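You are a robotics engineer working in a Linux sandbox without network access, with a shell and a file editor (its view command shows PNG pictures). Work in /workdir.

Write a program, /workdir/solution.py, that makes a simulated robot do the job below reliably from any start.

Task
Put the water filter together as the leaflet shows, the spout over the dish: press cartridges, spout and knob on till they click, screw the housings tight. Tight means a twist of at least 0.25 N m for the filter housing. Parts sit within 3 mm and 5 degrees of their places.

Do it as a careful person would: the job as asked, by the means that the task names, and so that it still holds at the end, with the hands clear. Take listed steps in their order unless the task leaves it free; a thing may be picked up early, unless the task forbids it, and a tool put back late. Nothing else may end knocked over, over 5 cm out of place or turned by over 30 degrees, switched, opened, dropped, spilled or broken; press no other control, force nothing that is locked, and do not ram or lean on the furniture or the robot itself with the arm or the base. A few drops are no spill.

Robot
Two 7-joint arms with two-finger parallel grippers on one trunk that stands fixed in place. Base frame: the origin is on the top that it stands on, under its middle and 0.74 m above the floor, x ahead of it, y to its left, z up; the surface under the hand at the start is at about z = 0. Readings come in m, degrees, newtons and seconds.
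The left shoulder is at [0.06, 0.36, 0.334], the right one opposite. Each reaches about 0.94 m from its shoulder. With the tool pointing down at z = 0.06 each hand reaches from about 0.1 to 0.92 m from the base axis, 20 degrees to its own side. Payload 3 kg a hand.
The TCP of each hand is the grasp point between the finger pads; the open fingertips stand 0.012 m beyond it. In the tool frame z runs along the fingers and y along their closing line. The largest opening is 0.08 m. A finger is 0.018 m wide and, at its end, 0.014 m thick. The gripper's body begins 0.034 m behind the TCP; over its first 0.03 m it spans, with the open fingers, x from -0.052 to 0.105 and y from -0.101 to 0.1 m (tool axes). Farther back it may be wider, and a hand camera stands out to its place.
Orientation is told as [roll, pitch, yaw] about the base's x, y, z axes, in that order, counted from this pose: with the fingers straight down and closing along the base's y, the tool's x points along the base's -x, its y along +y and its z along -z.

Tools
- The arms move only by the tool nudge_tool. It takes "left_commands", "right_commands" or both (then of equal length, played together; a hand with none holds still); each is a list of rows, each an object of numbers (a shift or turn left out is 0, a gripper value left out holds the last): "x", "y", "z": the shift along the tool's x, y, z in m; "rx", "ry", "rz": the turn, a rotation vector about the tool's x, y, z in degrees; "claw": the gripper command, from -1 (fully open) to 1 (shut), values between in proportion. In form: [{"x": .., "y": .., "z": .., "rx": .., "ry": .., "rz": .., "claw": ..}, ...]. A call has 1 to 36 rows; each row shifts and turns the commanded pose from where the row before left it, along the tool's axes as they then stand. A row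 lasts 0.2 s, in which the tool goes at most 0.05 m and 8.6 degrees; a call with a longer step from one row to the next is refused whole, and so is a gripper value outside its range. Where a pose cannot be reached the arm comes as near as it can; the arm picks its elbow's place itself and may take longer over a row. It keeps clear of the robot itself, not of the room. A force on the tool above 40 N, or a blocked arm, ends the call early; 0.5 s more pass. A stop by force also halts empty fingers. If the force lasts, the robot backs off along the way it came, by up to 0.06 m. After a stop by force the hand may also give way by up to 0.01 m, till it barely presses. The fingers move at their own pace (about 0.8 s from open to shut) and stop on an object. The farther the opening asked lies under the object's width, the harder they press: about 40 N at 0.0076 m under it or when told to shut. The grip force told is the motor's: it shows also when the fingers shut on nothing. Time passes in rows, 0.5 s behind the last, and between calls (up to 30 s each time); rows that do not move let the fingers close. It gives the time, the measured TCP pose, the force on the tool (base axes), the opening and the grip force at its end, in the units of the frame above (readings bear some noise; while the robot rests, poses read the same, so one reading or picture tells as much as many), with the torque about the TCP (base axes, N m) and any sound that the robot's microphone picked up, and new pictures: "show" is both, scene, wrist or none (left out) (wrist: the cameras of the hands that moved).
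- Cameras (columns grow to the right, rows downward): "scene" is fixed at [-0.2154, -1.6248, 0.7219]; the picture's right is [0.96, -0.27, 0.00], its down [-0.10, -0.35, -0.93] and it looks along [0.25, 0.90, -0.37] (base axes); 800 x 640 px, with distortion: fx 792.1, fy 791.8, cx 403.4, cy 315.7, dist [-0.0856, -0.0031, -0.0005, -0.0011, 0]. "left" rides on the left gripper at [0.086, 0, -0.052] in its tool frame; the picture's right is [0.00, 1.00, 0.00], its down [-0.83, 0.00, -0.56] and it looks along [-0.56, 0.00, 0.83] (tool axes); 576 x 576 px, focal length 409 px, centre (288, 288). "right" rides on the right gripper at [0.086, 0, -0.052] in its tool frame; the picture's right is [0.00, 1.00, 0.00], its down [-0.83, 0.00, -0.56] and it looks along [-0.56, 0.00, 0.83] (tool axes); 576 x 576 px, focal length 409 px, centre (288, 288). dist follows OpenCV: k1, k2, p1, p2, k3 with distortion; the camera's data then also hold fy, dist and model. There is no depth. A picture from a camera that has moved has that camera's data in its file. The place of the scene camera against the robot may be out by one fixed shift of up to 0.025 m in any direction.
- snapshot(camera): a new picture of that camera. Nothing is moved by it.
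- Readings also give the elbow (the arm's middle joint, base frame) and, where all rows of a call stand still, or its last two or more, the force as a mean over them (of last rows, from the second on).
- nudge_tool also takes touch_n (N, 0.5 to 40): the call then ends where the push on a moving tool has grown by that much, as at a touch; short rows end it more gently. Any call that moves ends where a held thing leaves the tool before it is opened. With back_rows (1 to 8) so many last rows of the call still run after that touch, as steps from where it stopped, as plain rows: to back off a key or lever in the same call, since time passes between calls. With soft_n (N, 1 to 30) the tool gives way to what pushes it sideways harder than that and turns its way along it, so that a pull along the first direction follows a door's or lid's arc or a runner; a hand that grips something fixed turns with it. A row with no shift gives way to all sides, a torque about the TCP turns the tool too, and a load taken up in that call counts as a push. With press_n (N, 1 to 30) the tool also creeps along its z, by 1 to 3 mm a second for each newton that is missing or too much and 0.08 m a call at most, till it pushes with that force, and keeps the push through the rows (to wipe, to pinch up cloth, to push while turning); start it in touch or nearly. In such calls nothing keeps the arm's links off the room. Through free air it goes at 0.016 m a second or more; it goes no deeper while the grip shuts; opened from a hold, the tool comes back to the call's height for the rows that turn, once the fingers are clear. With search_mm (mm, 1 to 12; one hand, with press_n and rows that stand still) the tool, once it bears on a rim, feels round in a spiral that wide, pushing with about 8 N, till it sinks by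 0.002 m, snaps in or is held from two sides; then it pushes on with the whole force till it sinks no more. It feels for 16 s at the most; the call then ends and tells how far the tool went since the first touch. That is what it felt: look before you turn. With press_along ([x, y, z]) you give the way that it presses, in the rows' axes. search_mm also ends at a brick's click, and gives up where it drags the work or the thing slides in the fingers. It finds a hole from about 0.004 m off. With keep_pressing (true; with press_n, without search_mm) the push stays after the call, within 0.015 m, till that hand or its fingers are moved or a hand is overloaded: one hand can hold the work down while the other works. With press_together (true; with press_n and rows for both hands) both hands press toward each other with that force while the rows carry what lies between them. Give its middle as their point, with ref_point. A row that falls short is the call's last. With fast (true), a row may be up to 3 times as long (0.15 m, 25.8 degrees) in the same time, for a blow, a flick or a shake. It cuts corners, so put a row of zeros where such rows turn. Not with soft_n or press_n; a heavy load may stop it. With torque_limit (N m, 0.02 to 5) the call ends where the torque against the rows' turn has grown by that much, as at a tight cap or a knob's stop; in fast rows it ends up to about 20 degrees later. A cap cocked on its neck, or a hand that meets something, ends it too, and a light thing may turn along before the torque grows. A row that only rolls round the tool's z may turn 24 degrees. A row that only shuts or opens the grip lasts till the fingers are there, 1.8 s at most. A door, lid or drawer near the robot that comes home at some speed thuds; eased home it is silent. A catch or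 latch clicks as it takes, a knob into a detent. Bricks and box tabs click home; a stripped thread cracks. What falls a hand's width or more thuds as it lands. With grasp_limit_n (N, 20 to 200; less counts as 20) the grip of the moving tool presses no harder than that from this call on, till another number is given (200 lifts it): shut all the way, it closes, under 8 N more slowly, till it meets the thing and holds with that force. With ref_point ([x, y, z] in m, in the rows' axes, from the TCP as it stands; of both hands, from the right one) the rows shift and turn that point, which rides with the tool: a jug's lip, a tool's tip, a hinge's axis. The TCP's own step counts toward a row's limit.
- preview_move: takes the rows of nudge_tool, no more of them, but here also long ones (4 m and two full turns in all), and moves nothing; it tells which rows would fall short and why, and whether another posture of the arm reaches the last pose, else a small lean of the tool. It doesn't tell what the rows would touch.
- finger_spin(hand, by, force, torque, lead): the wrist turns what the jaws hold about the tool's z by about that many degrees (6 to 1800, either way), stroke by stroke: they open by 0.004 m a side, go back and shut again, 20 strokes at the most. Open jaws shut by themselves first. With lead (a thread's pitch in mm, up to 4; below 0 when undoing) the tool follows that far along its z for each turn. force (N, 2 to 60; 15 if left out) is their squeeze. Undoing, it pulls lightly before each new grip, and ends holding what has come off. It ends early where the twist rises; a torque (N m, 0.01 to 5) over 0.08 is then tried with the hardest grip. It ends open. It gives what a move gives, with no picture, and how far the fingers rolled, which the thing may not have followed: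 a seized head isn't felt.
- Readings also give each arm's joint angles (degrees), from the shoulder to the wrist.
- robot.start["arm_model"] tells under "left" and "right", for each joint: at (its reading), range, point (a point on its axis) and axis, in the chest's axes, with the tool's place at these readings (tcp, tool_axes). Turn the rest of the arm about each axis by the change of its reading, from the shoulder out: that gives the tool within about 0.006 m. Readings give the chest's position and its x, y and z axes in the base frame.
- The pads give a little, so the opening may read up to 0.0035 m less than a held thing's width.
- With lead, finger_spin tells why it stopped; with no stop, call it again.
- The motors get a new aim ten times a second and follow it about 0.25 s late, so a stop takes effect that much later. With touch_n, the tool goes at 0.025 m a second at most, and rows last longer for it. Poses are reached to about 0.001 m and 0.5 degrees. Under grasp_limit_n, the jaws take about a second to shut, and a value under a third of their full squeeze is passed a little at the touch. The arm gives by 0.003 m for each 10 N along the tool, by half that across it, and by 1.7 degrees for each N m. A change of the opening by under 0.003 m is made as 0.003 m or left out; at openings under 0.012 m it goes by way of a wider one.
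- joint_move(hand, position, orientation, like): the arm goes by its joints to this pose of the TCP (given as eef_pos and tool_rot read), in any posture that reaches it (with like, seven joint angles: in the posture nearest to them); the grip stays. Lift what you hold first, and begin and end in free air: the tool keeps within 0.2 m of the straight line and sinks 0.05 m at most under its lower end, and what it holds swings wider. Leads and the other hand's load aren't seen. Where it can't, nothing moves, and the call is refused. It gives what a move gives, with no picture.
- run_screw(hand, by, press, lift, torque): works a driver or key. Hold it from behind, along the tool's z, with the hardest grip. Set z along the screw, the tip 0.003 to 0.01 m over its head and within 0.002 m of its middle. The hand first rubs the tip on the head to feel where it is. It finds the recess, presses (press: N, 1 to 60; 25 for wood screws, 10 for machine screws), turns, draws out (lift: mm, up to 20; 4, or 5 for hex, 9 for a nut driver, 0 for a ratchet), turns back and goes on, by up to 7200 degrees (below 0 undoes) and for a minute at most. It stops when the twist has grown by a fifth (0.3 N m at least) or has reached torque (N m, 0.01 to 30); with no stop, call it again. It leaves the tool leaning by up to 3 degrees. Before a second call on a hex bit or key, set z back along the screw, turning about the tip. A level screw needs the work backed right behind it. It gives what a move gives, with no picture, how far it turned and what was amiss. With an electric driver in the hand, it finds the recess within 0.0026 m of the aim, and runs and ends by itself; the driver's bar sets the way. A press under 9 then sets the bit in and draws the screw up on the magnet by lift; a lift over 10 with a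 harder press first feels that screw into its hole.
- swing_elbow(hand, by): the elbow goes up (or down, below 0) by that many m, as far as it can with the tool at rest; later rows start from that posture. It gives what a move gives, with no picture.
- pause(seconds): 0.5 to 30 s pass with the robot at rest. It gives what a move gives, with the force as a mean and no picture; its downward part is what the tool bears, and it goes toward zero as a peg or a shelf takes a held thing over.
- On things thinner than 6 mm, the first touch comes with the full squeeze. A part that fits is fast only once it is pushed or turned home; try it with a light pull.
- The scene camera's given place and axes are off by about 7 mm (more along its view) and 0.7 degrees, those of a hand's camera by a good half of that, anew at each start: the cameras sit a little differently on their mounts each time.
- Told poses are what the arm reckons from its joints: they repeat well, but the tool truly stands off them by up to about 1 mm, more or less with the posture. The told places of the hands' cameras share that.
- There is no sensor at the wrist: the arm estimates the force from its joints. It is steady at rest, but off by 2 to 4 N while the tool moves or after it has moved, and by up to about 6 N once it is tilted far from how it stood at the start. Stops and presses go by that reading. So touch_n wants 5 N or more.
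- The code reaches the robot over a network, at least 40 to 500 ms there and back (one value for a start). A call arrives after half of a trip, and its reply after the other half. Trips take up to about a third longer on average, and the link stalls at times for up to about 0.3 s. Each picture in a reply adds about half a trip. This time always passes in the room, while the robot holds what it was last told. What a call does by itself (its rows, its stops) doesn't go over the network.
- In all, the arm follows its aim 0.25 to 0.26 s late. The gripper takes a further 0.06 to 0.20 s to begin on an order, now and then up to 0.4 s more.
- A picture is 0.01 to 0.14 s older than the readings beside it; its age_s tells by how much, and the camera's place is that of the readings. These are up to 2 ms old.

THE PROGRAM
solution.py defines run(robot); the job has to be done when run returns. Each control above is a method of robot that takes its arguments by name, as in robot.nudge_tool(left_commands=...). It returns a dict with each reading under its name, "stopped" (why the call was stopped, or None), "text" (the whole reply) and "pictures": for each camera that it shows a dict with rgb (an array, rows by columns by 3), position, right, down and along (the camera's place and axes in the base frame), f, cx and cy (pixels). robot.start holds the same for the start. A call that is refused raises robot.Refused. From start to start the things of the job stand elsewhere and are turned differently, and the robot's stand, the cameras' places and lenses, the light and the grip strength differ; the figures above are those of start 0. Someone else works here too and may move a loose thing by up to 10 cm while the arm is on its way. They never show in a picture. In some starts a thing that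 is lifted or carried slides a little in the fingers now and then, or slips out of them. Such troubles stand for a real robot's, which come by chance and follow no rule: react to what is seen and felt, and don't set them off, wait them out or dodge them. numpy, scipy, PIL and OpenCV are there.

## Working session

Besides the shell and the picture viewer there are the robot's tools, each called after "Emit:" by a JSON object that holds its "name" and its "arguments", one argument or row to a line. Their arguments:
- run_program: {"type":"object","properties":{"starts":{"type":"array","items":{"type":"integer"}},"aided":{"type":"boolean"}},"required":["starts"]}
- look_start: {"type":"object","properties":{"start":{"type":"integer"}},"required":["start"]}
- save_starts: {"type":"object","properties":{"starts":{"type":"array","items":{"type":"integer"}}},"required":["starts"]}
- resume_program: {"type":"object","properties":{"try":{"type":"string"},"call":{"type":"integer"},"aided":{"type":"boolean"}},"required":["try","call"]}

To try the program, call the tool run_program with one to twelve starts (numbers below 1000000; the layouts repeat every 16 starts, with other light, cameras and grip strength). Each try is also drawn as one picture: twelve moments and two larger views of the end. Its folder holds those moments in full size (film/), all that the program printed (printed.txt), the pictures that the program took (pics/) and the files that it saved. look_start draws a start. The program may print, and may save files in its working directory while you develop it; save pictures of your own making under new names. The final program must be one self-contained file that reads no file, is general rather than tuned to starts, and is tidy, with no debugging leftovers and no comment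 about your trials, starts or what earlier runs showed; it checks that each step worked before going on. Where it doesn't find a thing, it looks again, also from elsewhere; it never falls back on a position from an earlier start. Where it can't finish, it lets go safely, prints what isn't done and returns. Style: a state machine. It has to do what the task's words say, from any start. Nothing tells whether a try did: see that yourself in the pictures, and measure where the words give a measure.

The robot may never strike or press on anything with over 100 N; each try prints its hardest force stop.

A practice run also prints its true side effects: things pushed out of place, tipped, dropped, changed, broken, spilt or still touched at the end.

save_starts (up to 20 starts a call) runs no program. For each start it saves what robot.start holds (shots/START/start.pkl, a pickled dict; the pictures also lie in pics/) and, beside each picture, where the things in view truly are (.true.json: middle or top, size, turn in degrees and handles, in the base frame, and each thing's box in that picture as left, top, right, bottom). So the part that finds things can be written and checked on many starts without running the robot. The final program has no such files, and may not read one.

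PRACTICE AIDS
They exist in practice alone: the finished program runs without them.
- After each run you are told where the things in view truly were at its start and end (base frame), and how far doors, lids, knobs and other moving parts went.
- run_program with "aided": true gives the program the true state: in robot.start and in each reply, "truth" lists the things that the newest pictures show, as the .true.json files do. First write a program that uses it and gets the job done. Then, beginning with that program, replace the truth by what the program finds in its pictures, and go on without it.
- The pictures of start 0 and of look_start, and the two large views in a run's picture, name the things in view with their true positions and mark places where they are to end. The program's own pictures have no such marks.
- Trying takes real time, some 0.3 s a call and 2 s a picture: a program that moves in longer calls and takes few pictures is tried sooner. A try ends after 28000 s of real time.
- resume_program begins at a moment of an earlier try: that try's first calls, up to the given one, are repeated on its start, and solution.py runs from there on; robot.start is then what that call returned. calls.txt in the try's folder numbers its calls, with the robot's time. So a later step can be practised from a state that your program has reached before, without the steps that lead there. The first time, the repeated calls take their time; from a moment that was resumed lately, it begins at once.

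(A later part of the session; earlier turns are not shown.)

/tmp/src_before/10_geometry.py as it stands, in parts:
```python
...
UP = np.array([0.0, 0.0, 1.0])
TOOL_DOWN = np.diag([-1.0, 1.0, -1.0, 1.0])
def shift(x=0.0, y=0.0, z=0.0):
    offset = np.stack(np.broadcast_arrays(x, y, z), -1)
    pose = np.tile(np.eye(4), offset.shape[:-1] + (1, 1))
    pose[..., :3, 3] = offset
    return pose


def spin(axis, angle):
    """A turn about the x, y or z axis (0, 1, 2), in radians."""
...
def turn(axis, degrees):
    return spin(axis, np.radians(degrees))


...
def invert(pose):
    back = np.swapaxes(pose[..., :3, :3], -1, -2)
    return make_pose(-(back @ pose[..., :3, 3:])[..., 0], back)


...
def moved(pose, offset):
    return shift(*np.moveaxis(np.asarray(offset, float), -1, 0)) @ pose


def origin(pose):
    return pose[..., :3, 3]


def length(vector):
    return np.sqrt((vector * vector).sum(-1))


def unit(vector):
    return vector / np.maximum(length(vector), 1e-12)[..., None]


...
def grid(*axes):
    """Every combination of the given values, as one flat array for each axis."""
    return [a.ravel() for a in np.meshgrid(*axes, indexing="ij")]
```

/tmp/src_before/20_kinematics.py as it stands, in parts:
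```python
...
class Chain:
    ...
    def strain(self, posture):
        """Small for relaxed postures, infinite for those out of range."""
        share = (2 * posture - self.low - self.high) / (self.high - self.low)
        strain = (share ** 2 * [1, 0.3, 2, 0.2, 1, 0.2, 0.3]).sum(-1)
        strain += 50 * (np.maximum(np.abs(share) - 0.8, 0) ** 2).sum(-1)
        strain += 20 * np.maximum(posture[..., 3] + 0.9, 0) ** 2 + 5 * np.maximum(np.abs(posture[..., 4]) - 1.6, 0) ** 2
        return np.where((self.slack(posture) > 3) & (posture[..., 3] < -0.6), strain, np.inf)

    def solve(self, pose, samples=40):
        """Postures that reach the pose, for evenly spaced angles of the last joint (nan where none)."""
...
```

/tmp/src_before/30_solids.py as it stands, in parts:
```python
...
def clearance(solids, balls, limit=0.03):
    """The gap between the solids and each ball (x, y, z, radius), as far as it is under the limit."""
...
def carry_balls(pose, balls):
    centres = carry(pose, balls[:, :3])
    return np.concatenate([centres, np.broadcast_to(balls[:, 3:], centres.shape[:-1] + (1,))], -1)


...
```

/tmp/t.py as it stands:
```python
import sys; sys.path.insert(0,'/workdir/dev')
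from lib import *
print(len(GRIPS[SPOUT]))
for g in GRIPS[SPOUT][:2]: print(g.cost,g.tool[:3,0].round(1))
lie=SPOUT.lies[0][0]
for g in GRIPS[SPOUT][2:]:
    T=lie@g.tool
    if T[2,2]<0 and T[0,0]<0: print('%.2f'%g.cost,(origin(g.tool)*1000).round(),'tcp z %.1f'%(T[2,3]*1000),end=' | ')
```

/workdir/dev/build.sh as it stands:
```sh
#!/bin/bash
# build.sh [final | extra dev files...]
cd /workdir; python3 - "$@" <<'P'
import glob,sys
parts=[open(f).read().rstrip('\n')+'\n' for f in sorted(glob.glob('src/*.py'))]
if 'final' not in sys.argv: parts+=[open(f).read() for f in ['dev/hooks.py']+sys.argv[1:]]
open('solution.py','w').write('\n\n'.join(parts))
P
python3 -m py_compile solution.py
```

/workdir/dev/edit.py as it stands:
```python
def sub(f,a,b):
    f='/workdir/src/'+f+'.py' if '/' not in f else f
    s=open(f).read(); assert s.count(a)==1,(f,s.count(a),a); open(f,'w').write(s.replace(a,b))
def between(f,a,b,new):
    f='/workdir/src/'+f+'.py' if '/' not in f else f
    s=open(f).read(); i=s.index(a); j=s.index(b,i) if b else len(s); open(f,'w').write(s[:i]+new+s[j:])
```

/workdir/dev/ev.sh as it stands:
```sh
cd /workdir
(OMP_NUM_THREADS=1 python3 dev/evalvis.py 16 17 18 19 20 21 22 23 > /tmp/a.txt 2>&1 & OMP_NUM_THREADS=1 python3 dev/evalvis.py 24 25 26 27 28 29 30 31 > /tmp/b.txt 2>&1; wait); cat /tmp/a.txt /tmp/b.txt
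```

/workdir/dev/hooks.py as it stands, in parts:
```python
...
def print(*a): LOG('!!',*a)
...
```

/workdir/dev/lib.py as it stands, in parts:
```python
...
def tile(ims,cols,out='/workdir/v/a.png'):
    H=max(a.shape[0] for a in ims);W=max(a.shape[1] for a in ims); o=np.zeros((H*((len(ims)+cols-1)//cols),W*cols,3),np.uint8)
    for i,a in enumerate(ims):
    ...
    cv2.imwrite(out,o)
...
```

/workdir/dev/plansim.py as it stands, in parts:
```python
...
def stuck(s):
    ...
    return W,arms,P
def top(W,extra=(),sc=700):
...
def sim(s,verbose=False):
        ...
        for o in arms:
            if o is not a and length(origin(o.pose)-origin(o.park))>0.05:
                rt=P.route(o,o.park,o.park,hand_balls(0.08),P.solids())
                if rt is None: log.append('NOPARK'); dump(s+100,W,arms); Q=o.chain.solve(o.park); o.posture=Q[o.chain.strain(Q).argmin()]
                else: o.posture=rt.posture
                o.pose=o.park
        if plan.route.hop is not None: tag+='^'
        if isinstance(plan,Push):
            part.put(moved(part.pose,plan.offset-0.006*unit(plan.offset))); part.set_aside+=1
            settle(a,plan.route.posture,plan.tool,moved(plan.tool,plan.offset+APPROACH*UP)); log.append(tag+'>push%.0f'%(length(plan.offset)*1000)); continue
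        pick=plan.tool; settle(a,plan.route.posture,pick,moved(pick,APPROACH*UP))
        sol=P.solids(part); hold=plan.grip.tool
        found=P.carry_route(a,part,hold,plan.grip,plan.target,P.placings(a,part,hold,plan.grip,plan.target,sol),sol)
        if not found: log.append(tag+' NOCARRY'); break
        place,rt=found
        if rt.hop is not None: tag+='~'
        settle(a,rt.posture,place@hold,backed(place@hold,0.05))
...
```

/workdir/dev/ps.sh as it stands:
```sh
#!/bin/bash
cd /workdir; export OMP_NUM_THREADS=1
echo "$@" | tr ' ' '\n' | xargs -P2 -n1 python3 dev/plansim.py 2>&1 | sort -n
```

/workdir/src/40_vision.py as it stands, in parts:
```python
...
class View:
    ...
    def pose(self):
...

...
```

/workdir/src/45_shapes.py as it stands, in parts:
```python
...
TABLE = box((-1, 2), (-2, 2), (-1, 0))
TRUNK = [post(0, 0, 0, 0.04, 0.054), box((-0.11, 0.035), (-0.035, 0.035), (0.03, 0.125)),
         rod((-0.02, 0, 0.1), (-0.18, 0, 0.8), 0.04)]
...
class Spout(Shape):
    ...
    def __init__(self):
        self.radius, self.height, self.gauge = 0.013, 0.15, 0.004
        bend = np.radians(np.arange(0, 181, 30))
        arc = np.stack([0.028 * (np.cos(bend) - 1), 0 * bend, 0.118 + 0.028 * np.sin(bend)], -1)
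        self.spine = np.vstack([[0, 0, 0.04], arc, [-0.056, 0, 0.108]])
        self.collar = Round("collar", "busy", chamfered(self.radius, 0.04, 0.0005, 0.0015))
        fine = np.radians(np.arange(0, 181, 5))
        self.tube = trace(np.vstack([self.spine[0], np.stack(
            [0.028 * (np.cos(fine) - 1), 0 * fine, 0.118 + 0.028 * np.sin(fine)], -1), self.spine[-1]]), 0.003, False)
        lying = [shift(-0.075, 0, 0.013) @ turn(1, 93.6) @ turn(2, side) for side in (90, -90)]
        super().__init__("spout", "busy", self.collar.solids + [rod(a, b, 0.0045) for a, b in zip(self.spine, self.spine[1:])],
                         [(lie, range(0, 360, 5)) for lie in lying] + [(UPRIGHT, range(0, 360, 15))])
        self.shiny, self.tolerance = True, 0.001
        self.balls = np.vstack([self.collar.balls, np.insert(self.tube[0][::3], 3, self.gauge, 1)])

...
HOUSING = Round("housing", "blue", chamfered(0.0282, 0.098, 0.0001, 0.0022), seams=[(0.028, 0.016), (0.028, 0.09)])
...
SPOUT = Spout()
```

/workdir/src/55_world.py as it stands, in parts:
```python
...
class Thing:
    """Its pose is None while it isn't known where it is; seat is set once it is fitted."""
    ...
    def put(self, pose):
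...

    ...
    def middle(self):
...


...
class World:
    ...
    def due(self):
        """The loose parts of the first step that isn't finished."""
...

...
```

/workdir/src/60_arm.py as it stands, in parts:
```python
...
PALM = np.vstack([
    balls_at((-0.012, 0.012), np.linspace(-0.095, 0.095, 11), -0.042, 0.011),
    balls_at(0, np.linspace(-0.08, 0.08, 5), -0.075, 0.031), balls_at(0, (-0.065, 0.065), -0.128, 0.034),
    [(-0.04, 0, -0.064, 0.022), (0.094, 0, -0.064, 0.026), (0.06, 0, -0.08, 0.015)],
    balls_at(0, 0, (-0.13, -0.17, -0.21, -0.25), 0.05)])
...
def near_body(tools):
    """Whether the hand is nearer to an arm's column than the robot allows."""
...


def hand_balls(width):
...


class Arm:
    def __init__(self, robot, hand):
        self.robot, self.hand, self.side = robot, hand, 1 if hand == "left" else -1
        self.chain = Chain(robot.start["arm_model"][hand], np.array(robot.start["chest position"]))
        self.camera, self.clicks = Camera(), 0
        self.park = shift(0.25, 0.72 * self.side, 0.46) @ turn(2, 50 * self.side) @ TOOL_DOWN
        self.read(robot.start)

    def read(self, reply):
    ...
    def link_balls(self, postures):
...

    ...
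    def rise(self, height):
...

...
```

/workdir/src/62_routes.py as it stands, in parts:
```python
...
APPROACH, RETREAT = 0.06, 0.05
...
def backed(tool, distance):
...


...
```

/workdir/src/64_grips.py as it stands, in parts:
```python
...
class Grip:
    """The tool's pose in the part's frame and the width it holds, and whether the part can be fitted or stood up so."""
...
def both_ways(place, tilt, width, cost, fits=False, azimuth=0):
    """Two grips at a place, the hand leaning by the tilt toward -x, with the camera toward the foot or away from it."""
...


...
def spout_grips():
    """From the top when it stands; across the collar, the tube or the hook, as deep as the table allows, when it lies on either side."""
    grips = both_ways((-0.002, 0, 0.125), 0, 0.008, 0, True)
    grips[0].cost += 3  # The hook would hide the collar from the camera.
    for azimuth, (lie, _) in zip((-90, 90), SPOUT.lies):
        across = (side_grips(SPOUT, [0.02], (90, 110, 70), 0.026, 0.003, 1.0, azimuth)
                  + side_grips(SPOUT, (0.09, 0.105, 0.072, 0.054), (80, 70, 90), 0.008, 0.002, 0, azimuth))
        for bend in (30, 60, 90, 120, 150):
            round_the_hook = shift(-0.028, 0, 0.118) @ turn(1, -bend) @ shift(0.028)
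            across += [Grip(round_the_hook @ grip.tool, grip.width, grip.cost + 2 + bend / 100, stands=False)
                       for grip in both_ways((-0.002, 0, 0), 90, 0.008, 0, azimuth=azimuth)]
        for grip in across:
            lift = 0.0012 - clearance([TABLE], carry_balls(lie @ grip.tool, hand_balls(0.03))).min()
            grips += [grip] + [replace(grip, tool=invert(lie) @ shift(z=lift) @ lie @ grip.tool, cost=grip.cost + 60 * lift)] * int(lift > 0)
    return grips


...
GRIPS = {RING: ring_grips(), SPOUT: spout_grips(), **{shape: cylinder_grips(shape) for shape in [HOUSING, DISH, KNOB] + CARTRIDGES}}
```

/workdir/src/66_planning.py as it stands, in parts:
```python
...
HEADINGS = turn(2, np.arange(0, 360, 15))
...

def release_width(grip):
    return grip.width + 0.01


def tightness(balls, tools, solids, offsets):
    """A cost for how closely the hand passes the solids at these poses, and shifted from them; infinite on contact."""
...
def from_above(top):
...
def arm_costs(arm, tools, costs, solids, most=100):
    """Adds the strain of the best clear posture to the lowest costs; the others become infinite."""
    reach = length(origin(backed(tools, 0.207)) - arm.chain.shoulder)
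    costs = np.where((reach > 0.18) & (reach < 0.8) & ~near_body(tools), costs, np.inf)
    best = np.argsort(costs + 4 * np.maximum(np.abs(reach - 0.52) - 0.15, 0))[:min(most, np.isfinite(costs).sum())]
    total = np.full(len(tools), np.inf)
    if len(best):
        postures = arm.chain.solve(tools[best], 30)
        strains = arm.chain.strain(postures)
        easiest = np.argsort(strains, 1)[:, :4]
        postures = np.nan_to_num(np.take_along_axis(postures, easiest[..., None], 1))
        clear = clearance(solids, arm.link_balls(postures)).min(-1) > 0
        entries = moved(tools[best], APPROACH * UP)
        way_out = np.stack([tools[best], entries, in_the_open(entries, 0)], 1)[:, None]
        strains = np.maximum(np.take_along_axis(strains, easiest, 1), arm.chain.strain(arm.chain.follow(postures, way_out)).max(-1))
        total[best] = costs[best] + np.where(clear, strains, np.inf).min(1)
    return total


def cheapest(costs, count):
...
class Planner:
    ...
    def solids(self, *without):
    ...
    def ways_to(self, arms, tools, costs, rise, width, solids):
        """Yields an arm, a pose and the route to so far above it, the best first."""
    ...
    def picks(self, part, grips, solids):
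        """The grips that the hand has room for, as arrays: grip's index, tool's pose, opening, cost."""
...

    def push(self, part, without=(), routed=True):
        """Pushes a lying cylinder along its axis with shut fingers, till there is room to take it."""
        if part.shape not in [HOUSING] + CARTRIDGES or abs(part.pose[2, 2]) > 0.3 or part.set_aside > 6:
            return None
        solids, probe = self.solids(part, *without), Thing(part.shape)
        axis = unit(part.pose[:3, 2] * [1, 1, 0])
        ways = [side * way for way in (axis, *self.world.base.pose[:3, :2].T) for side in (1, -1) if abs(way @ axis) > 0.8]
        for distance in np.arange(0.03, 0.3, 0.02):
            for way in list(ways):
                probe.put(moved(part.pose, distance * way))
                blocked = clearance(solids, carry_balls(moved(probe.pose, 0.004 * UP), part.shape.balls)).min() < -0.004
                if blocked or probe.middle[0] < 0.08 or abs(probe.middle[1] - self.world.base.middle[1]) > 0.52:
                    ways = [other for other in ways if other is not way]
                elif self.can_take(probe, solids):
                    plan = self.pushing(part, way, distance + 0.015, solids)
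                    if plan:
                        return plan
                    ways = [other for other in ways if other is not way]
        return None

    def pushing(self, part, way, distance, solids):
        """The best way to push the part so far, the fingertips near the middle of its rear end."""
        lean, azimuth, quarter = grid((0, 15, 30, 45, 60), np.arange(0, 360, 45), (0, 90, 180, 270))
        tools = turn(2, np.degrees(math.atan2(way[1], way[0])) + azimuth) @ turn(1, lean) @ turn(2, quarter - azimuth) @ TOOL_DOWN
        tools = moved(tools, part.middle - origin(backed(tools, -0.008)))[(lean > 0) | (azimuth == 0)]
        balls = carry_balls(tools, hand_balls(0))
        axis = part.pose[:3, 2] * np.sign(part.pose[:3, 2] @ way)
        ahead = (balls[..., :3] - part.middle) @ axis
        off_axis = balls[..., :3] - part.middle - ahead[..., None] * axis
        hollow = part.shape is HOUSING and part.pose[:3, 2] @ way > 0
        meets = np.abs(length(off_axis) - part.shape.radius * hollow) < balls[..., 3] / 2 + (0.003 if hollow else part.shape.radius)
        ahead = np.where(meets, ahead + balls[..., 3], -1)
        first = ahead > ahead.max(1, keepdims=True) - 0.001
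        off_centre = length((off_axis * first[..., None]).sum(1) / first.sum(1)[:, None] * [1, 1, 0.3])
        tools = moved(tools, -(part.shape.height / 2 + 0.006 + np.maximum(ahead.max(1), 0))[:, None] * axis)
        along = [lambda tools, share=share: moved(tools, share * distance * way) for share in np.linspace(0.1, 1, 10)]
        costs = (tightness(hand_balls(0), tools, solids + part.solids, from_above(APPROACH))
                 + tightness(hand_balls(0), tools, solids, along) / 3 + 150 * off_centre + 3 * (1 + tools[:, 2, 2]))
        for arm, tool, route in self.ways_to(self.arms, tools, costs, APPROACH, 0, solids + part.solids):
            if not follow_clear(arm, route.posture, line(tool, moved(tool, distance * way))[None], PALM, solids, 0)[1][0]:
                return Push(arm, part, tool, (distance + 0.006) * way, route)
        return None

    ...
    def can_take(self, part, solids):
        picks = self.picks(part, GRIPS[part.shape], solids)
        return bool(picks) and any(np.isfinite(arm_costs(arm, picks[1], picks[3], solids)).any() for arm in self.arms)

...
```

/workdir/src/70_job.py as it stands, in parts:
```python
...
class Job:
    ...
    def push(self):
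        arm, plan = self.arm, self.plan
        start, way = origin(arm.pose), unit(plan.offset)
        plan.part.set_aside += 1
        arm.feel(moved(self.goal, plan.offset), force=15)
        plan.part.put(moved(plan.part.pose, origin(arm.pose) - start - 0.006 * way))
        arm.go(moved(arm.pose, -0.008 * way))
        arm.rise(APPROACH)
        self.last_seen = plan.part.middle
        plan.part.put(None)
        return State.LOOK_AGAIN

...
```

```bash
cd /workdir; cat > /tmp/e.py <<'P'
import sys; sys.path.insert(0,'/workdir/dev')
from edit import *
sub('64_grips','''            round_the_hook = shift(-0.028, 0, 0.118) @ turn(1, -bend) @ shift(0.028)
            across += [Grip(round_the_hook @ grip.tool, grip.width, grip.cost + 2 + bend / 100, stands=False)
                       for grip in both_ways((-0.002, 0, 0), 90, 0.008, 0, azimuth=azimuth)]''',
'''            spot = lie @ shift(-0.028, 0, 0.118) @ turn(1, -bend) @ shift(0.028)
            heading = math.degrees(math.atan2(spot[1, 2], spot[0, 2]))
            across += [Grip(invert(lie) @ grip.tool, grip.width, 2 + bend / 100, stands=False)
                       for grip in both_ways((0, 0, 0.002), 0, 0.008, 0, azimuth=heading)
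                       for grip in [replace(grip, tool=moved(grip.tool, origin(spot)))]]''')
sub('64_grips','''            heading = math.degrees(math.atan2(spot[1, 2], spot[0, 2]))
            across += [Grip(invert(lie) @ grip.tool, grip.width, 2 + bend / 100, stands=False)
                       for grip in both_ways((0, 0, 0.002), 0, 0.008, 0, azimuth=heading)
                       for grip in [replace(grip, tool=moved(grip.tool, origin(spot)))]]''',
'''            plumb = moved(spin(2, math.atan2(spot[1, 2], spot[0, 2])), origin(spot) + 0.002 * UP) @ TOOL_DOWN
            across += [Grip(invert(lie) @ plumb @ turn(2, half), 0.008, 2 + bend / 100, stands=False) for half in (0, 180)]''')
P
python3 /tmp/e.py; python3 /tmp/t.py | tail -c 330; echo; bash dev/ev.sh 2>&1 | sed 's/le .*|sp/sp/' | tr '\n' ' ';  bash dev/ps.sh 0 1 2 3 4 5 6 7 8 9 10 11 12 13 14 15 | awk '{printf "%s %s %s ", $1,$2,$3; for(i=4;i<=NF;i++) if ($i ~ /push|STUCK|NO|sp|~/) printf "%s ",$i; print $NF}'
```

```text
 132.] tcp z 6.7 | 2.69 [ -4.   8. 131.] tcp z 13.2 | 2.60 [-14.   2. 142.] tcp z 6.1 | 3.03 [-14.   9. 142.] tcp z 13.2 | 2.90 [-28.   2. 146.] tcp z 5.8 | 3.34 [-28.   9. 145.] tcp z 13.2 | 3.20 [-42.   2. 142.] tcp z 6.1 | 3.63 [-42.   9. 142.] tcp z 13.2 | 3.50 [-52.   2. 132.] tcp z 6.7 | 3.89 [-52.   8. 131.] tcp z 13.2 | 
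16 12s sp 1.6 68 17 9s sp 2.1 49 18 10s sp 1.0 42 19 9s sp 2.0 48 20 10s sp 0.4 53 21 9s sp 3.1 46 22 10s sp 1.7 66 23 11s sp 3.1 45 24 10s sp 0.5 47 25 8s sp 2.0/-2 60 26 12s sp 0.6 41 27 8s sp 1.5 48 28 8s sp 1.1 70 29 9s sp 2.0/-4 46 30 11s sp 1.4 42 31 9s sp 0.4 63 0 23s/3 24 Rsp>aside Rsp! Lkn!
1 17s/3 21 Lsp~| Rsp! Rkn!
2 21s/3 24 Lbl>push191 Lgr>push211 NOPARK Lsp^| Lsp! Rkn!
3 19s/3 23 Rsp>aside Rsp| Rsp! Lkn!
4 22s/3 20 Lgr~| STUCK spout spout
5 24s/9 22 Lgr^>push111 Lsp| Lsp^! Rkn!
6 21s/3 22 Rsp>aside Rsp| Rsp! Lkn!
7 21s/3 23 Rsp| Rsp^! Lkn!
8 34s/19 23 Lwh>push131 Lho>push51 Rsp| Rsp^! Rkn!
9 17s/3 23 Rsp>aside Rsp| Rsp^! Rkn!
10 24s/6 25 Lwh>push51 Rsp| Lsp! Lkn!
11 59s/22 23 Lwh>push131 Lsp| Lsp! Lkn!
12 15s/2 21 Rsp>aside Lbl~| Rsp! Lkn!
13 24s/4 24 Lsp>aside Lsp| Lsp! Lkn!
14 19s/3 22 Lse^~>aside Lsp| Rsp! Rkn^!
15 16s/1 23 Rsp>aside Lbl^~| Rsp| Rsp! Rkn!
```

```bash
cd /workdir; cat > /tmp/t.py <<'P'
import sys; sys.path.insert(0,'/workdir/dev')
from plansim import *
W,arms,P=stuck(20); part=W.due()[0]
G=Planner.pushing.__globals__
names={id(s):'T%d'%i for i,s in enumerate(TRUNK)}; names[id(TABLE)]='table'
def worst(solids,B):
    out={}
    for s in solids:
        g=clearance([s],B)
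        if g.min()<0: out[names.get(id(s),'?')]=(round(float(g.min()),3),)+tuple(int(x) for x in np.unravel_index(g.argmin(),g.shape))
    return out
sol=P.solids(part); pk=P.picks(part,GRIPS[SPOUT],sol)
cs=[arm_costs(a,pk[1],pk[3],sol) for a in arms]
for k,(i,T) in enumerate(zip(pk[0],pk[1])):
    print((origin(GRIPS[SPOUT][i].tool)*1000).round(),origin(T).round(3),T[:3,2].round(2),T[:3,0].round(1),'NB'*int(near_body(T)),[round(c[k],1) for c in cs]) if not near_body(T) else 0
print(len(pk[0]))
tile([top(W,sc=600)],1)
P
python3 /tmp/t.py | sed 's/np.float64//g' | cut -c1-200
```

```text
[-0. -3. 20.] [ 0.018 -0.174  0.015] [ 0.18 -0.22 -0.96] [-0.6  0.7 -0.3]  [(inf), (inf)]
[-0. -3. 20.] [ 0.018 -0.174  0.015] [ 0.18 -0.22 -0.96] [-0.6  0.7 -0.3]  [(inf), (inf)]
[-0. -3. 20.] [ 0.018 -0.174  0.015] [ 0.18 -0.22 -0.96] [ 0.6 -0.7  0.3]  [(inf), (inf)]
[-0. -3. 20.] [ 0.018 -0.174  0.015] [ 0.18 -0.22 -0.96] [ 0.6 -0.7  0.3]  [(inf), (inf)]
4
```

View /workdir/v/a.png

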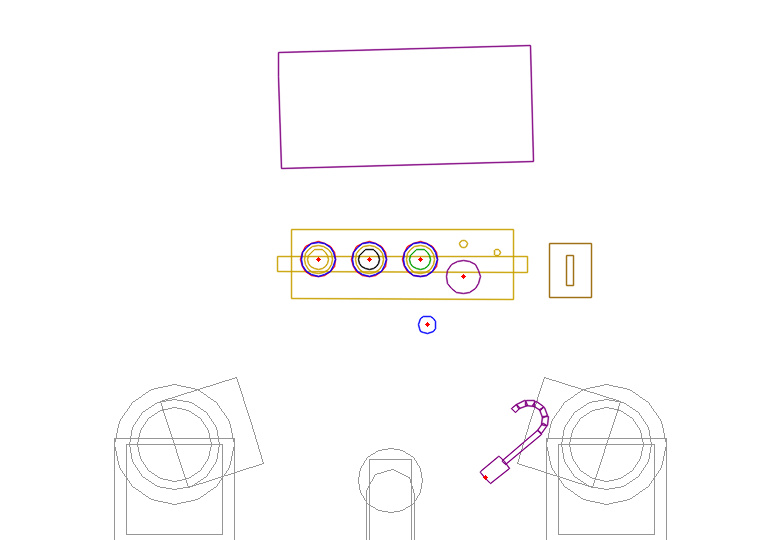

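```bash
cd /workdir; cat > /tmp/e.py <<'P'
import sys; sys.path.insert(0,'/workdir/dev')
from edit import *
sub('64_grips','''            across += [Grip(invert(lie) @ plumb @ turn(2, half), 0.008, 2 + bend / 100, stands=False) for half in (0, 180)]''',
'''            across += [Grip(invert(lie) @ plumb @ turn(1, tilt) @ turn(2, half), 0.008, 2 + bend / 100 + abs(tilt) / 12, stands=False)
                       for tilt in (0, 18, -18, 32, -32) for half in (0, 180)]''')
P
python3 /tmp/e.py; python3 dev/plansim.py 4 -v | tail -5 | cut -c1-200
```

```text
Lsp>aside grip [-0.042 -0.019  0.141] tilt 108 cost 6.9 open 0.030 to [0.35 0.43 0.01] route 1.4 1.2 top 0.24 q [  76.   45.  -62. -139.   24.  136.  113.]
Lsp| grip [-0.    -0.009  0.105] tilt 70 cost 0.7 open 0.030 to [0.41 0.36 0.  ] route 0.5 0.6 top 0.14 q [  48.   38.  -30. -115.  -13.   85.  154.]
Lsp! grip [-0.002  0.     0.125] tilt 0 cost 0.0 open 0.030 to [ 0.39 -0.12  0.03] route 1.6 2.4 top 0.20 q [  79.  -22. -132. -118.  -22.  131.  139.]
Lkn^! grip [0.    0.    0.019] tilt 10 cost 0.3 open 0.051 to [ 0.38 -0.18  0.03] route 2.5 1.9 top 0.24 q [-74.  39.  17. -98. -13. 125. 189.]
4 20s/3 23 Rse! Rse! Lse^! Lgr~| Rgr! Lho>aside Lbl| Lbl! Rwh>aside Rwh| Rwh! Rho| Rho! Lho^| Lho! Lho>aside Lho| Lho! Ldi! Lsp>aside Lsp| Lsp! Lkn^!
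```

```bash
cd /workdir; cat > /tmp/e.py <<'P'
import sys; sys.path.insert(0,'/workdir/dev')
from edit import *
sub('64_grips','carry_balls(lie @ grip.tool, hand_balls(0.03))','carry_balls(lie @ grip.tool, hand_balls(0.03)[:-len(PALM)])')
P
python3 /tmp/e.py; python3 dev/plansim.py 4 -v | tail -5 | cut -c1-200; dev/build.sh
```

```text
Lho>aside grip [-0.002  0.     0.016] tilt 132 cost 1.6 open 0.078 to [0.46 0.41 0.03] route 1.3 0.5 top 0.09 q [  44.   39.  -50. -126.   52.   99.    2.]
Lho| grip [-0.002  0.     0.082] tilt 48 cost 0.0 open 0.078 to [0.43 0.44 0.  ] route 2.0 1.6 top 0.24 q [  34.   29.  -22. -116.    7.   95.  172.]
Lho! grip [0.    0.    0.092] tilt 0 cost 0.0 open 0.077 to [ 0.37 -0.05  0.04] route 1.0 2.0 top 0.33 q [  56.  -23. -109. -133.  -33.  136.   60.]
Ldi! grip [0.    0.    0.024] tilt 20 cost 0.7 open 0.078 to [ 0.34 -0.12  0.02] route 1.3 1.6 top 0.33 q [  -8.   60.  -63. -101.   50.  102.  150.]
4 24s/3 20 Rse! Rse! Lse^! Lgr~| Rgr! Lho>aside Lbl| Lbl! Rwh>aside Rwh| Rwh! Rho| Rho! Lho^| Lho! Lho>aside Lho| Lho! Ldi! STUCK spout
```

```bash
cd /workdir; cat > /tmp/e.py <<'P'
import sys; sys.path.insert(0,'/workdir/dev')
from edit import *
sub('64_grips','''            across += [Grip(invert(lie) @ plumb @ turn(1, tilt) @ turn(2, half), 0.008, 2 + bend / 100 + abs(tilt) / 12, stands=False)
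                       for tilt in (0, 18, -18, 32, -32) for half in (0, 180)]''',
'''            across += [Grip(invert(lie) @ plumb @ turn(2, half), 0.008, 2 + bend / 100, stands=False) for half in (0, 180)]''')
sub('64_grips','''lie @ shift(-0.028, 0, 0.118) @ turn''','''lie @ SPOUT.loop @ turn''')
sub('64_grips','''            lift = 0.0012 - clearance([TABLE], carry_balls(lie @ grip.tool, hand_balls(0.03)[:-len(PALM)])).min()''',
'''            lift = 0.0012 - tips_height(lie @ grip.tool, 0.03)''')
sub('60_arm','''class Arm:''','''def tips_height(tools, width):
    balls = carry_balls(tools, hand_balls(width)[:-len(PALM)])
    return (balls[..., 2] - balls[..., 3]).min(-1)


class Arm:''')
sub('45_shapes','''        self.radius, self.height, self.gauge = 0.013, 0.15, 0.004
''','''        self.radius, self.height, self.gauge, self.loop = 0.013, 0.15, 0.004, shift(-0.028, 0, 0.118)
''')
sub('66_planning','''def release_width(grip):''','''def slid(part, offset):
    """Where a push leaves the part. The spout swings round to trail behind its hook."""
    if part.shape is not SPOUT:
        return moved(part.pose, offset)
    loop, angle = origin(part.pose @ SPOUT.loop), np.angle(complex(*part.pose[:2, 2]) / complex(*offset[:2]))
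    swing = 2 * math.atan(math.tan(angle / 2) * math.exp(-length(offset) / 0.11)) - angle
    return moved(spin(2, swing) @ moved(part.pose, -loop), loop + offset)


def in_the_hook(part, tools):
    """The tools with their shut fingertips in the spout's hook, just above the table, and a cost for each."""
    tools = moved(tools, origin(part.pose @ SPOUT.loop) * [1, 1, 0] - origin(backed(tools, -0.008)))
    return moved(tools, (0.0015 - tips_height(tools, 0))[:, None] * UP), 0


def behind(part, way, tools):
    """The tools with their shut fingertips near the middle of a cylinder's rear end, and a cost for each."""
    tools = moved(tools, part.middle - origin(backed(tools, -0.008)))
    balls = carry_balls(tools, hand_balls(0))
    axis = part.pose[:3, 2] * np.sign(part.pose[:3, 2] @ way)
    ahead = (balls[..., :3] - part.middle) @ axis
    off_axis = balls[..., :3] - part.middle - ahead[..., None] * axis
    hollow = part.shape is HOUSING and part.pose[:3, 2] @ way > 0
    meets = np.abs(length(off_axis) - part.shape.radius * hollow) < balls[..., 3] / 2 + (0.003 if hollow else part.shape.radius)
    ahead = np.where(meets, ahead + balls[..., 3], -1)
    first = ahead > ahead.max(1, keepdims=True) - 0.001
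    off_centre = length((off_axis * first[..., None]).sum(1) / first.sum(1)[:, None] * [1, 1, 0.3])
    return moved(tools, -(part.shape.height / 2 + 0.006 + np.maximum(ahead.max(1), 0))[:, None] * axis), 150 * off_centre


def release_width(grip):''')
between('66_planning','    def push(self, part','        for arm, tool, route in self.ways_to(self.arms, tools, costs, APPROACH, 0','''    def push(self, part, without=(), routed=True):
        """Slides a lying part with shut fingers till there is room to take it: a cylinder along its axis, the spout by its hook."""
        if part.shape.height < 0.05 or abs(part.pose[2, 2]) > 0.3 or part.set_aside > 6:
            return None
        solids, probe = self.solids(part, *without), Thing(part.shape)
        axis = unit(part.pose[:3, 2] * [1, 1, 0])
        if part.shape is SPOUT:
            ways = [way for way in HEADINGS[::2, :3, 0] if way @ axis > -0.1]
        else:
            ways = [side * way for way in (axis, *self.world.base.pose[:3, :2].T) for side in (1, -1) if abs(way @ axis) > 0.8]
        for distance in np.arange(0.03, 0.3, 0.02):
            for way in list(ways):
                probe.put(slid(part, distance * way))
                blocked = clearance(solids, carry_balls(moved(probe.pose, 0.004 * UP), part.shape.balls)).min() < -0.004
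                if blocked or probe.middle[0] < 0.08 or abs(probe.middle[1] - self.world.base.middle[1]) > 0.52:
                    ways = [other for other in ways if other is not way]
                elif self.can_take(probe, solids):
                    plan = self.pushing(part, way, distance + (0.035 if part.shape is SPOUT else 0.015), solids)
                    if plan:
                        return plan
                    ways = [other for other in ways if other is not way]
        return None

    def pushing(self, part, way, distance, solids):
        """The best way to slide the part so far."""
        lean, azimuth, quarter = grid((0, 15, 30, 45, 60), np.arange(0, 360, 45), (0, 90, 180, 270))
        tools = turn(2, np.degrees(math.atan2(way[1], way[0])) + azimuth) @ turn(1, lean) @ turn(2, quarter - azimuth) @ TOOL_DOWN
        tools = tools[(lean > 0) | (azimuth == 0)]
        tools, costs = in_the_hook(part, tools) if part.shape is SPOUT else behind(part, way, tools)
        along = [lambda tools, share=share: moved(tools, share * distance * way) for share in np.linspace(0.1, 1, 10)]
        costs += (tightness(hand_balls(0), tools, solids + part.solids, from_above(APPROACH))
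                  + tightness(hand_balls(0), tools, solids, along) / 3 + 3 * (1 + tools[:, 2, 2]))
''')
sub('70_job','''        plan.part.put(moved(plan.part.pose, origin(arm.pose) - start - 0.006 * way))
''','''        self.last_seen = plan.part.middle + origin(arm.pose) - start
        plan.part.put(None)
''')
sub('70_job','''        arm.rise(APPROACH)
        self.last_seen = plan.part.middle
        plan.part.put(None)
''','''        arm.rise(APPROACH)
''')
sub('/workdir/dev/plansim.py','part.put(moved(part.pose,plan.offset-0.006*unit(plan.offset)))','part.put(slid(part,plan.offset-(0.016 if part.shape is SPOUT else 0.006)*unit(plan.offset)))')
P
python3 /tmp/e.py; python3 dev/plansim.py 4 -v | tail -5 | cut -c1-200
```

```text
Lho>aside grip [-0.002  0.     0.016] tilt 132 cost 1.6 open 0.078 to [0.46 0.41 0.03] route 1.3 0.5 top 0.09 q [  44.   39.  -50. -126.   52.   99.    2.]
Lho| grip [-0.002  0.     0.082] tilt 48 cost 0.0 open 0.078 to [0.43 0.44 0.  ] route 2.0 1.6 top 0.24 q [  34.   29.  -22. -116.    7.   95.  172.]
Lho! grip [0.    0.    0.092] tilt 0 cost 0.0 open 0.077 to [ 0.37 -0.05  0.04] route 1.0 2.0 top 0.33 q [  56.  -23. -109. -133.  -33.  136.   60.]
Ldi! grip [0.    0.    0.024] tilt 20 cost 0.7 open 0.078 to [ 0.34 -0.12  0.02] route 1.3 1.6 top 0.33 q [  -8.   60.  -63. -101.   50.  102.  150.]
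4 52s/6 20 Rse! Rse! Lse^! Lgr~| Rgr! Lho>aside Lbl| Lbl! Rwh>aside Rwh| Rwh! Rho| Rho! Lho^| Lho! Lho>aside Lho| Lho! Ldi! STUCK spout
```

```bash
cd /workdir; cat > /tmp/t.py <<'P'
import sys; sys.path.insert(0,'/workdir/dev')
from plansim import *
W,arms,P=stuck(20); part=W.due()[0]
_p=Planner.pushing
def p(self,part,way,distance,solids):
    r=_p(self,part,way,distance,solids); print('pushing',way.round(2),round(distance,3),r is not None); return r
Planner.pushing=p
_w=Planner.ways_to
def w(self,arms,tools,costs,rise,width,solids):
    print(' finite',np.isfinite(costs).sum(),'near body',(near_body(tools)&np.isfinite(costs)).sum())
    for a in arms:
        c=arm_costs(a,tools,costs,solids); print('  ',a.hand,[(float(round(c[i],1)),tools[i,:3,2].round(2).tolist()) for i in cheapest(c,4)])
    for x in _w(self,arms,tools,costs,rise,width,solids): print('  routed'); yield x
Planner.ways_to=w
print(P.push(part) is not None, part.pose[:3,2], origin(part.pose@SPOUT.loop), part.middle)
for way in HEADINGS[::2,:3,0]:
    pr=Thing(SPOUT); pr.put(slid(part,0.03*way)); print(way.round(1),pr.middle.round(3),clearance(P.solids(part), carry_balls(moved(pr.pose, 0.004 * UP), part.shape.balls)).min().round(3),end=';')
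P
python3 /tmp/t.py | cut -c1-700
```

```text
 finite 7 near body 7
   left []
   right []
pushing [0.87 0.5  0.  ] 0.085 False
 finite 0 near body 0
   left []
   right []
pushing [1. 0. 0.] 0.125 False
 finite 0 near body 0
   left []
   right []
pushing [ 0.87 -0.5   0.  ] 0.185 False
False [ 0.6441 -0.7624 -0.0628] [ 0.102  -0.2306  0.0056] [ 0.0712 -0.2007  0.0083]
[1. 0. 0.] [ 0.096 -0.207  0.008] 0.002;[0.9 0.5 0. ] [ 0.091 -0.195  0.008] 0.002;[0.5 0.9 0. ] [ 0.079 -0.184  0.008] 0.002;[0. 1. 0.] [ 0.066 -0.177  0.008] 0.002;[-0.5  0.9  0. ] [ 0.055 -0.176  0.008] 0.002;[-0.9  0.5  0. ] [ 0.049 -0.183  0.008] 0.002;[-1.  0.  0.] [ 0.049 -0.195  0.008] -0.002;[-0.9 -0.5  0. ] [ 0.054 -0.209  0.008] -0.01;[-0.5 -0.9  0. ] [ 0.064 -0.22   0.008] -0.01;[-0. -1.  0.] [ 0.076 -0.226  0.008] -0.003;[ 0.5 -0.9  0. ] [ 0.087 -0.225  0.008] 0.002;[ 0.9 -0.5  0. ] [ 0.095 -0.218  0.008] 0.002;
```

```bash
cd /workdir; cat > /tmp/t.py <<'P'
import sys; sys.path.insert(0,'/workdir/dev')
from plansim import *
W,arms,P=stuck(20); part=W.due()[0]
sol=P.solids(part); pk=P.picks(part,GRIPS[SPOUT],sol)
for T in pk[1][::2]:
    a=arms[0]; Q=a.chain.solve(T,60); st=a.chain.strain(Q); o=np.argsort(st)[:np.isfinite(st).sum()]
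    g=clearance(sol,a.link_balls(Q[o]),0.05).min(-1)
    print([(float(round(st[i],1)),float(round(x,3))) for i,x in zip(o,g)][::2])
P
python3 /tmp/t.py | cut -c1-700
```

```text
[(0.8, -0.049), (0.9, -0.068), (0.9, -0.07), (0.9, -0.079), (0.9, -0.039), (0.9, -0.07), (1.0, -0.079), (1.1, -0.029), (1.3, -0.018), (1.7, -0.023), (1.8, -0.039), (2.2, -0.008), (2.5, -0.071), (2.7, -0.077), (2.9, -0.079), (3.2, -0.07), (3.3, -0.072), (3.5, -0.079), (3.8, -0.07), (4.4, -0.008), (5.7, -0.018), (6.9, -0.076), (7.8, -0.076), (8.9, -0.029), (9.5, -0.067), (11.0, -0.067), (13.1, -0.062)]
[(0.6, -0.013), (0.6, -0.034), (0.7, -0.054), (0.7, -0.069), (0.8, -0.067), (0.9, -0.081), (0.9, -0.067), (1.0, -0.077), (1.2, -0.074), (1.5, -0.013), (1.8, -0.019), (2.0, -0.026), (2.3, -0.05), (2.7, -0.074), (3.1, -0.077), (3.3, -0.067), (3.4, -0.081), (3.5, -0.024), (3.8, -0.072), (4.0, -0.013), (6.9, -0.021), (7.4, -0.074), (8.4, -0.074), (9.8, -0.031), (10.3, -0.065), (12.0, -0.065)]
```

```bash
cd /workdir; cat > /tmp/e.py <<'P'
import sys; sys.path.insert(0,'/workdir/dev')
from edit import *
between('66_planning','        lean, azimuth, quarter = grid(','        tools, costs = in_the_hook','''        lean, azimuth, roll = grid((0, 15, 30, 42, 52, 60), np.arange(0, 360, 22.5), np.arange(0, 360, 45))
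        tools = turn(2, np.degrees(math.atan2(way[1], way[0])) + azimuth) @ turn(1, lean) @ turn(2, roll) @ TOOL_DOWN
        tools = tools[(lean > 0) | (azimuth == 0)]
''')
between('66_planning','        strains = arm.chain.strain(postures)\n        easiest','        entries = moved','''        strains = arm.chain.strain(postures)
        usable = np.isfinite(strains) & (strains <= np.sort(strains, 1)[:, 15:16])
        usable[usable] = clearance(solids, arm.link_balls(postures[usable])).min(-1) > 0
        strains = np.where(usable, strains, np.inf)
        easiest = np.argsort(strains, 1)[:, :3]
        postures = np.nan_to_num(np.take_along_axis(postures, easiest[..., None], 1))
''')
sub('66_planning','costs[best] + np.where(clear, strains, np.inf).min(1)','costs[best] + strains.min(1)')
P
python3 /tmp/e.py; python3 dev/plansim.py 4 -v | tail -5 | cut -c1-200
```

```text
Lsp>aside grip [-0.028 -0.009  0.145] tilt 94 cost 3.3 open 0.030 to [0.32 0.38 0.01] route 1.0 0.8 top 0.24 q [ -11.   13.   10. -154.   -9.  166.  113.]
Lsp| grip [-0.    -0.009  0.105] tilt 70 cost 0.7 open 0.030 to [0.39 0.38 0.  ] route 0.5 0.9 top 0.14 q [ -15.   41.   39. -114.  -36.   71.  183.]
Lsp! grip [-0.002  0.     0.125] tilt 0 cost 0.0 open 0.030 to [ 0.39 -0.12  0.03] route 2.0 0.8 top 0.20 q [ -29.   17.  -27. -118.   11.  133.  117.]
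Lkn! grip [0.    0.    0.019] tilt 10 cost 0.3 open 0.051 to [ 0.38 -0.18  0.03] route 1.4 1.4 top 0.24 q [-32.  43. -32. -98.  25. 122. 166.]
4 18s/2 24 Rse! Rse! Lse^! Lsp>push91 Rgr| Rgr! Lho>aside Lbl| Lbl! Rwh>aside Rwh^| Rwh^! Rho| Rho! Lho^| Lho! Lho>aside Lho| Lho! Ldi^! Lsp>aside Lsp| Lsp! Lkn!
```

```bash
cd /workdir; cat > /tmp/e.py <<'P'
import sys; sys.path.insert(0,'/workdir/dev')
from edit import *
sub('66_planning','''        picks = self.picks(part, GRIPS[part.shape], solids)
        return bool''','''        picks = self.picks(part, [grip for grip in GRIPS[part.shape] if grip.stands], solids)
        return bool''')
P
python3 /tmp/e.py; cat > dev/psall.sh <<'P'
bash /workdir/dev/ps.sh ${@:-0 1 2 3 4 5 6 7 8 9 10 11 12 13 14 15} | awk '{printf "%s %s %s ", $1,$2,$3; for(i=4;i<NF;i++) if ($i ~ /push|STUCK|NO|sp>|~/) printf "%s ",$i; printf "%s; ", $NF}'
P
bash dev/psall.sh; dev/build.sh
```

```text
0 19s/2 24 Rsp>aside Lkn!; 1 14s/2 21 Lho^~| Lsp~| Rkn!; 2 18s/3 24 Lbl>push191 Lgr>push211 NOPARK Rkn!; 3 16s/3 23 Rsp>aside Lkn!; 4 64s/8 20 Lgr~| STUCK spout; 5 22s/9 23 Rgr>push111 Rkn!; 6 18s/3 22 Rsp>aside Lkn!; 7 19s/3 23 Lkn!; 8 37s/20 23 Lwh>push131 Lho>push51 Rkn!; 9 19s/3 23 Rsp>aside Rkn!; 10 26s/7 25 Rwh^>push51 Rsp~| Lkn!; 11 64s/24 23 Lwh>push131 Lho~! Lkn!; 12 16s/2 21 Rsp>aside Lbl~| Lkn!; 13 24s/4 24 Lsp>aside Lkn!; 14 18s/3 21 Lkn!; 15 17s/2 23 Rsp>aside Lbl^~| Rkn!; 
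```

```bash
cd /workdir; cat > /tmp/t.py <<'P'
import sys; sys.path.insert(0,'/workdir/dev')
from plansim import *
W,arms,P=stuck(20); part=W.due()[0]
_p=Planner.pushing
def p(self,part,way,distance,solids):
    r=_p(self,part,way,distance,solids); print('pushing',way.round(2),round(distance,3),r is not None); return r
Planner.pushing=p
_w=Planner.ways_to
def w(self,arms,tools,costs,rise,width,solids):
    print(' finite',np.isfinite(costs).sum(),'near body',(near_body(tools)&np.isfinite(costs)).sum())
    for a in arms:
        c=arm_costs(a,tools,costs,solids); print('  ',a.hand,[(float(round(c[i],1)),tools[i,:3,2].round(2).tolist()) for i in cheapest(c,4)])
    for x in _w(self,arms,tools,costs,rise,width,solids): print('  routed'); yield x
Planner.ways_to=w
print(P.push(part) is not None)
P
python3 /tmp/t.py | cut -c1-300
```

```text
 finite 6 near body 4
   left [(1.4, [-0.43, -0.25, -0.87]), (3.3, [-0.48, -0.63, -0.62])]
   right [(3.4, [-0.48, -0.63, -0.62])]
  routed
  routed
pushing [ 0.5  -0.87  0.  ] 0.065 False
 finite 2 near body 2
   left []
   right []
pushing [0.87 0.5  0.  ] 0.145 False
 finite 2 near body 2
   left []
   right []
pushing [1. 0. 0.] 0.165 False
 finite 0 near body 0
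   left []
   right []
pushing [ 0.87 -0.5   0.  ] 0.245 False
False
```

```bash
cd /workdir; cat > /tmp/e.py <<'P'
import sys; sys.path.insert(0,'/workdir/dev')
from edit import *
sub('66_planning','''        picks = self.picks(part, [grip for grip in GRIPS[part.shape] if grip.stands], solids)
        return bool''','''        picks = self.picks(part, GRIPS[part.shape], solids)
        return bool''')
P
python3 /tmp/e.py; dev/build.sh
```

```text
(no output)
```

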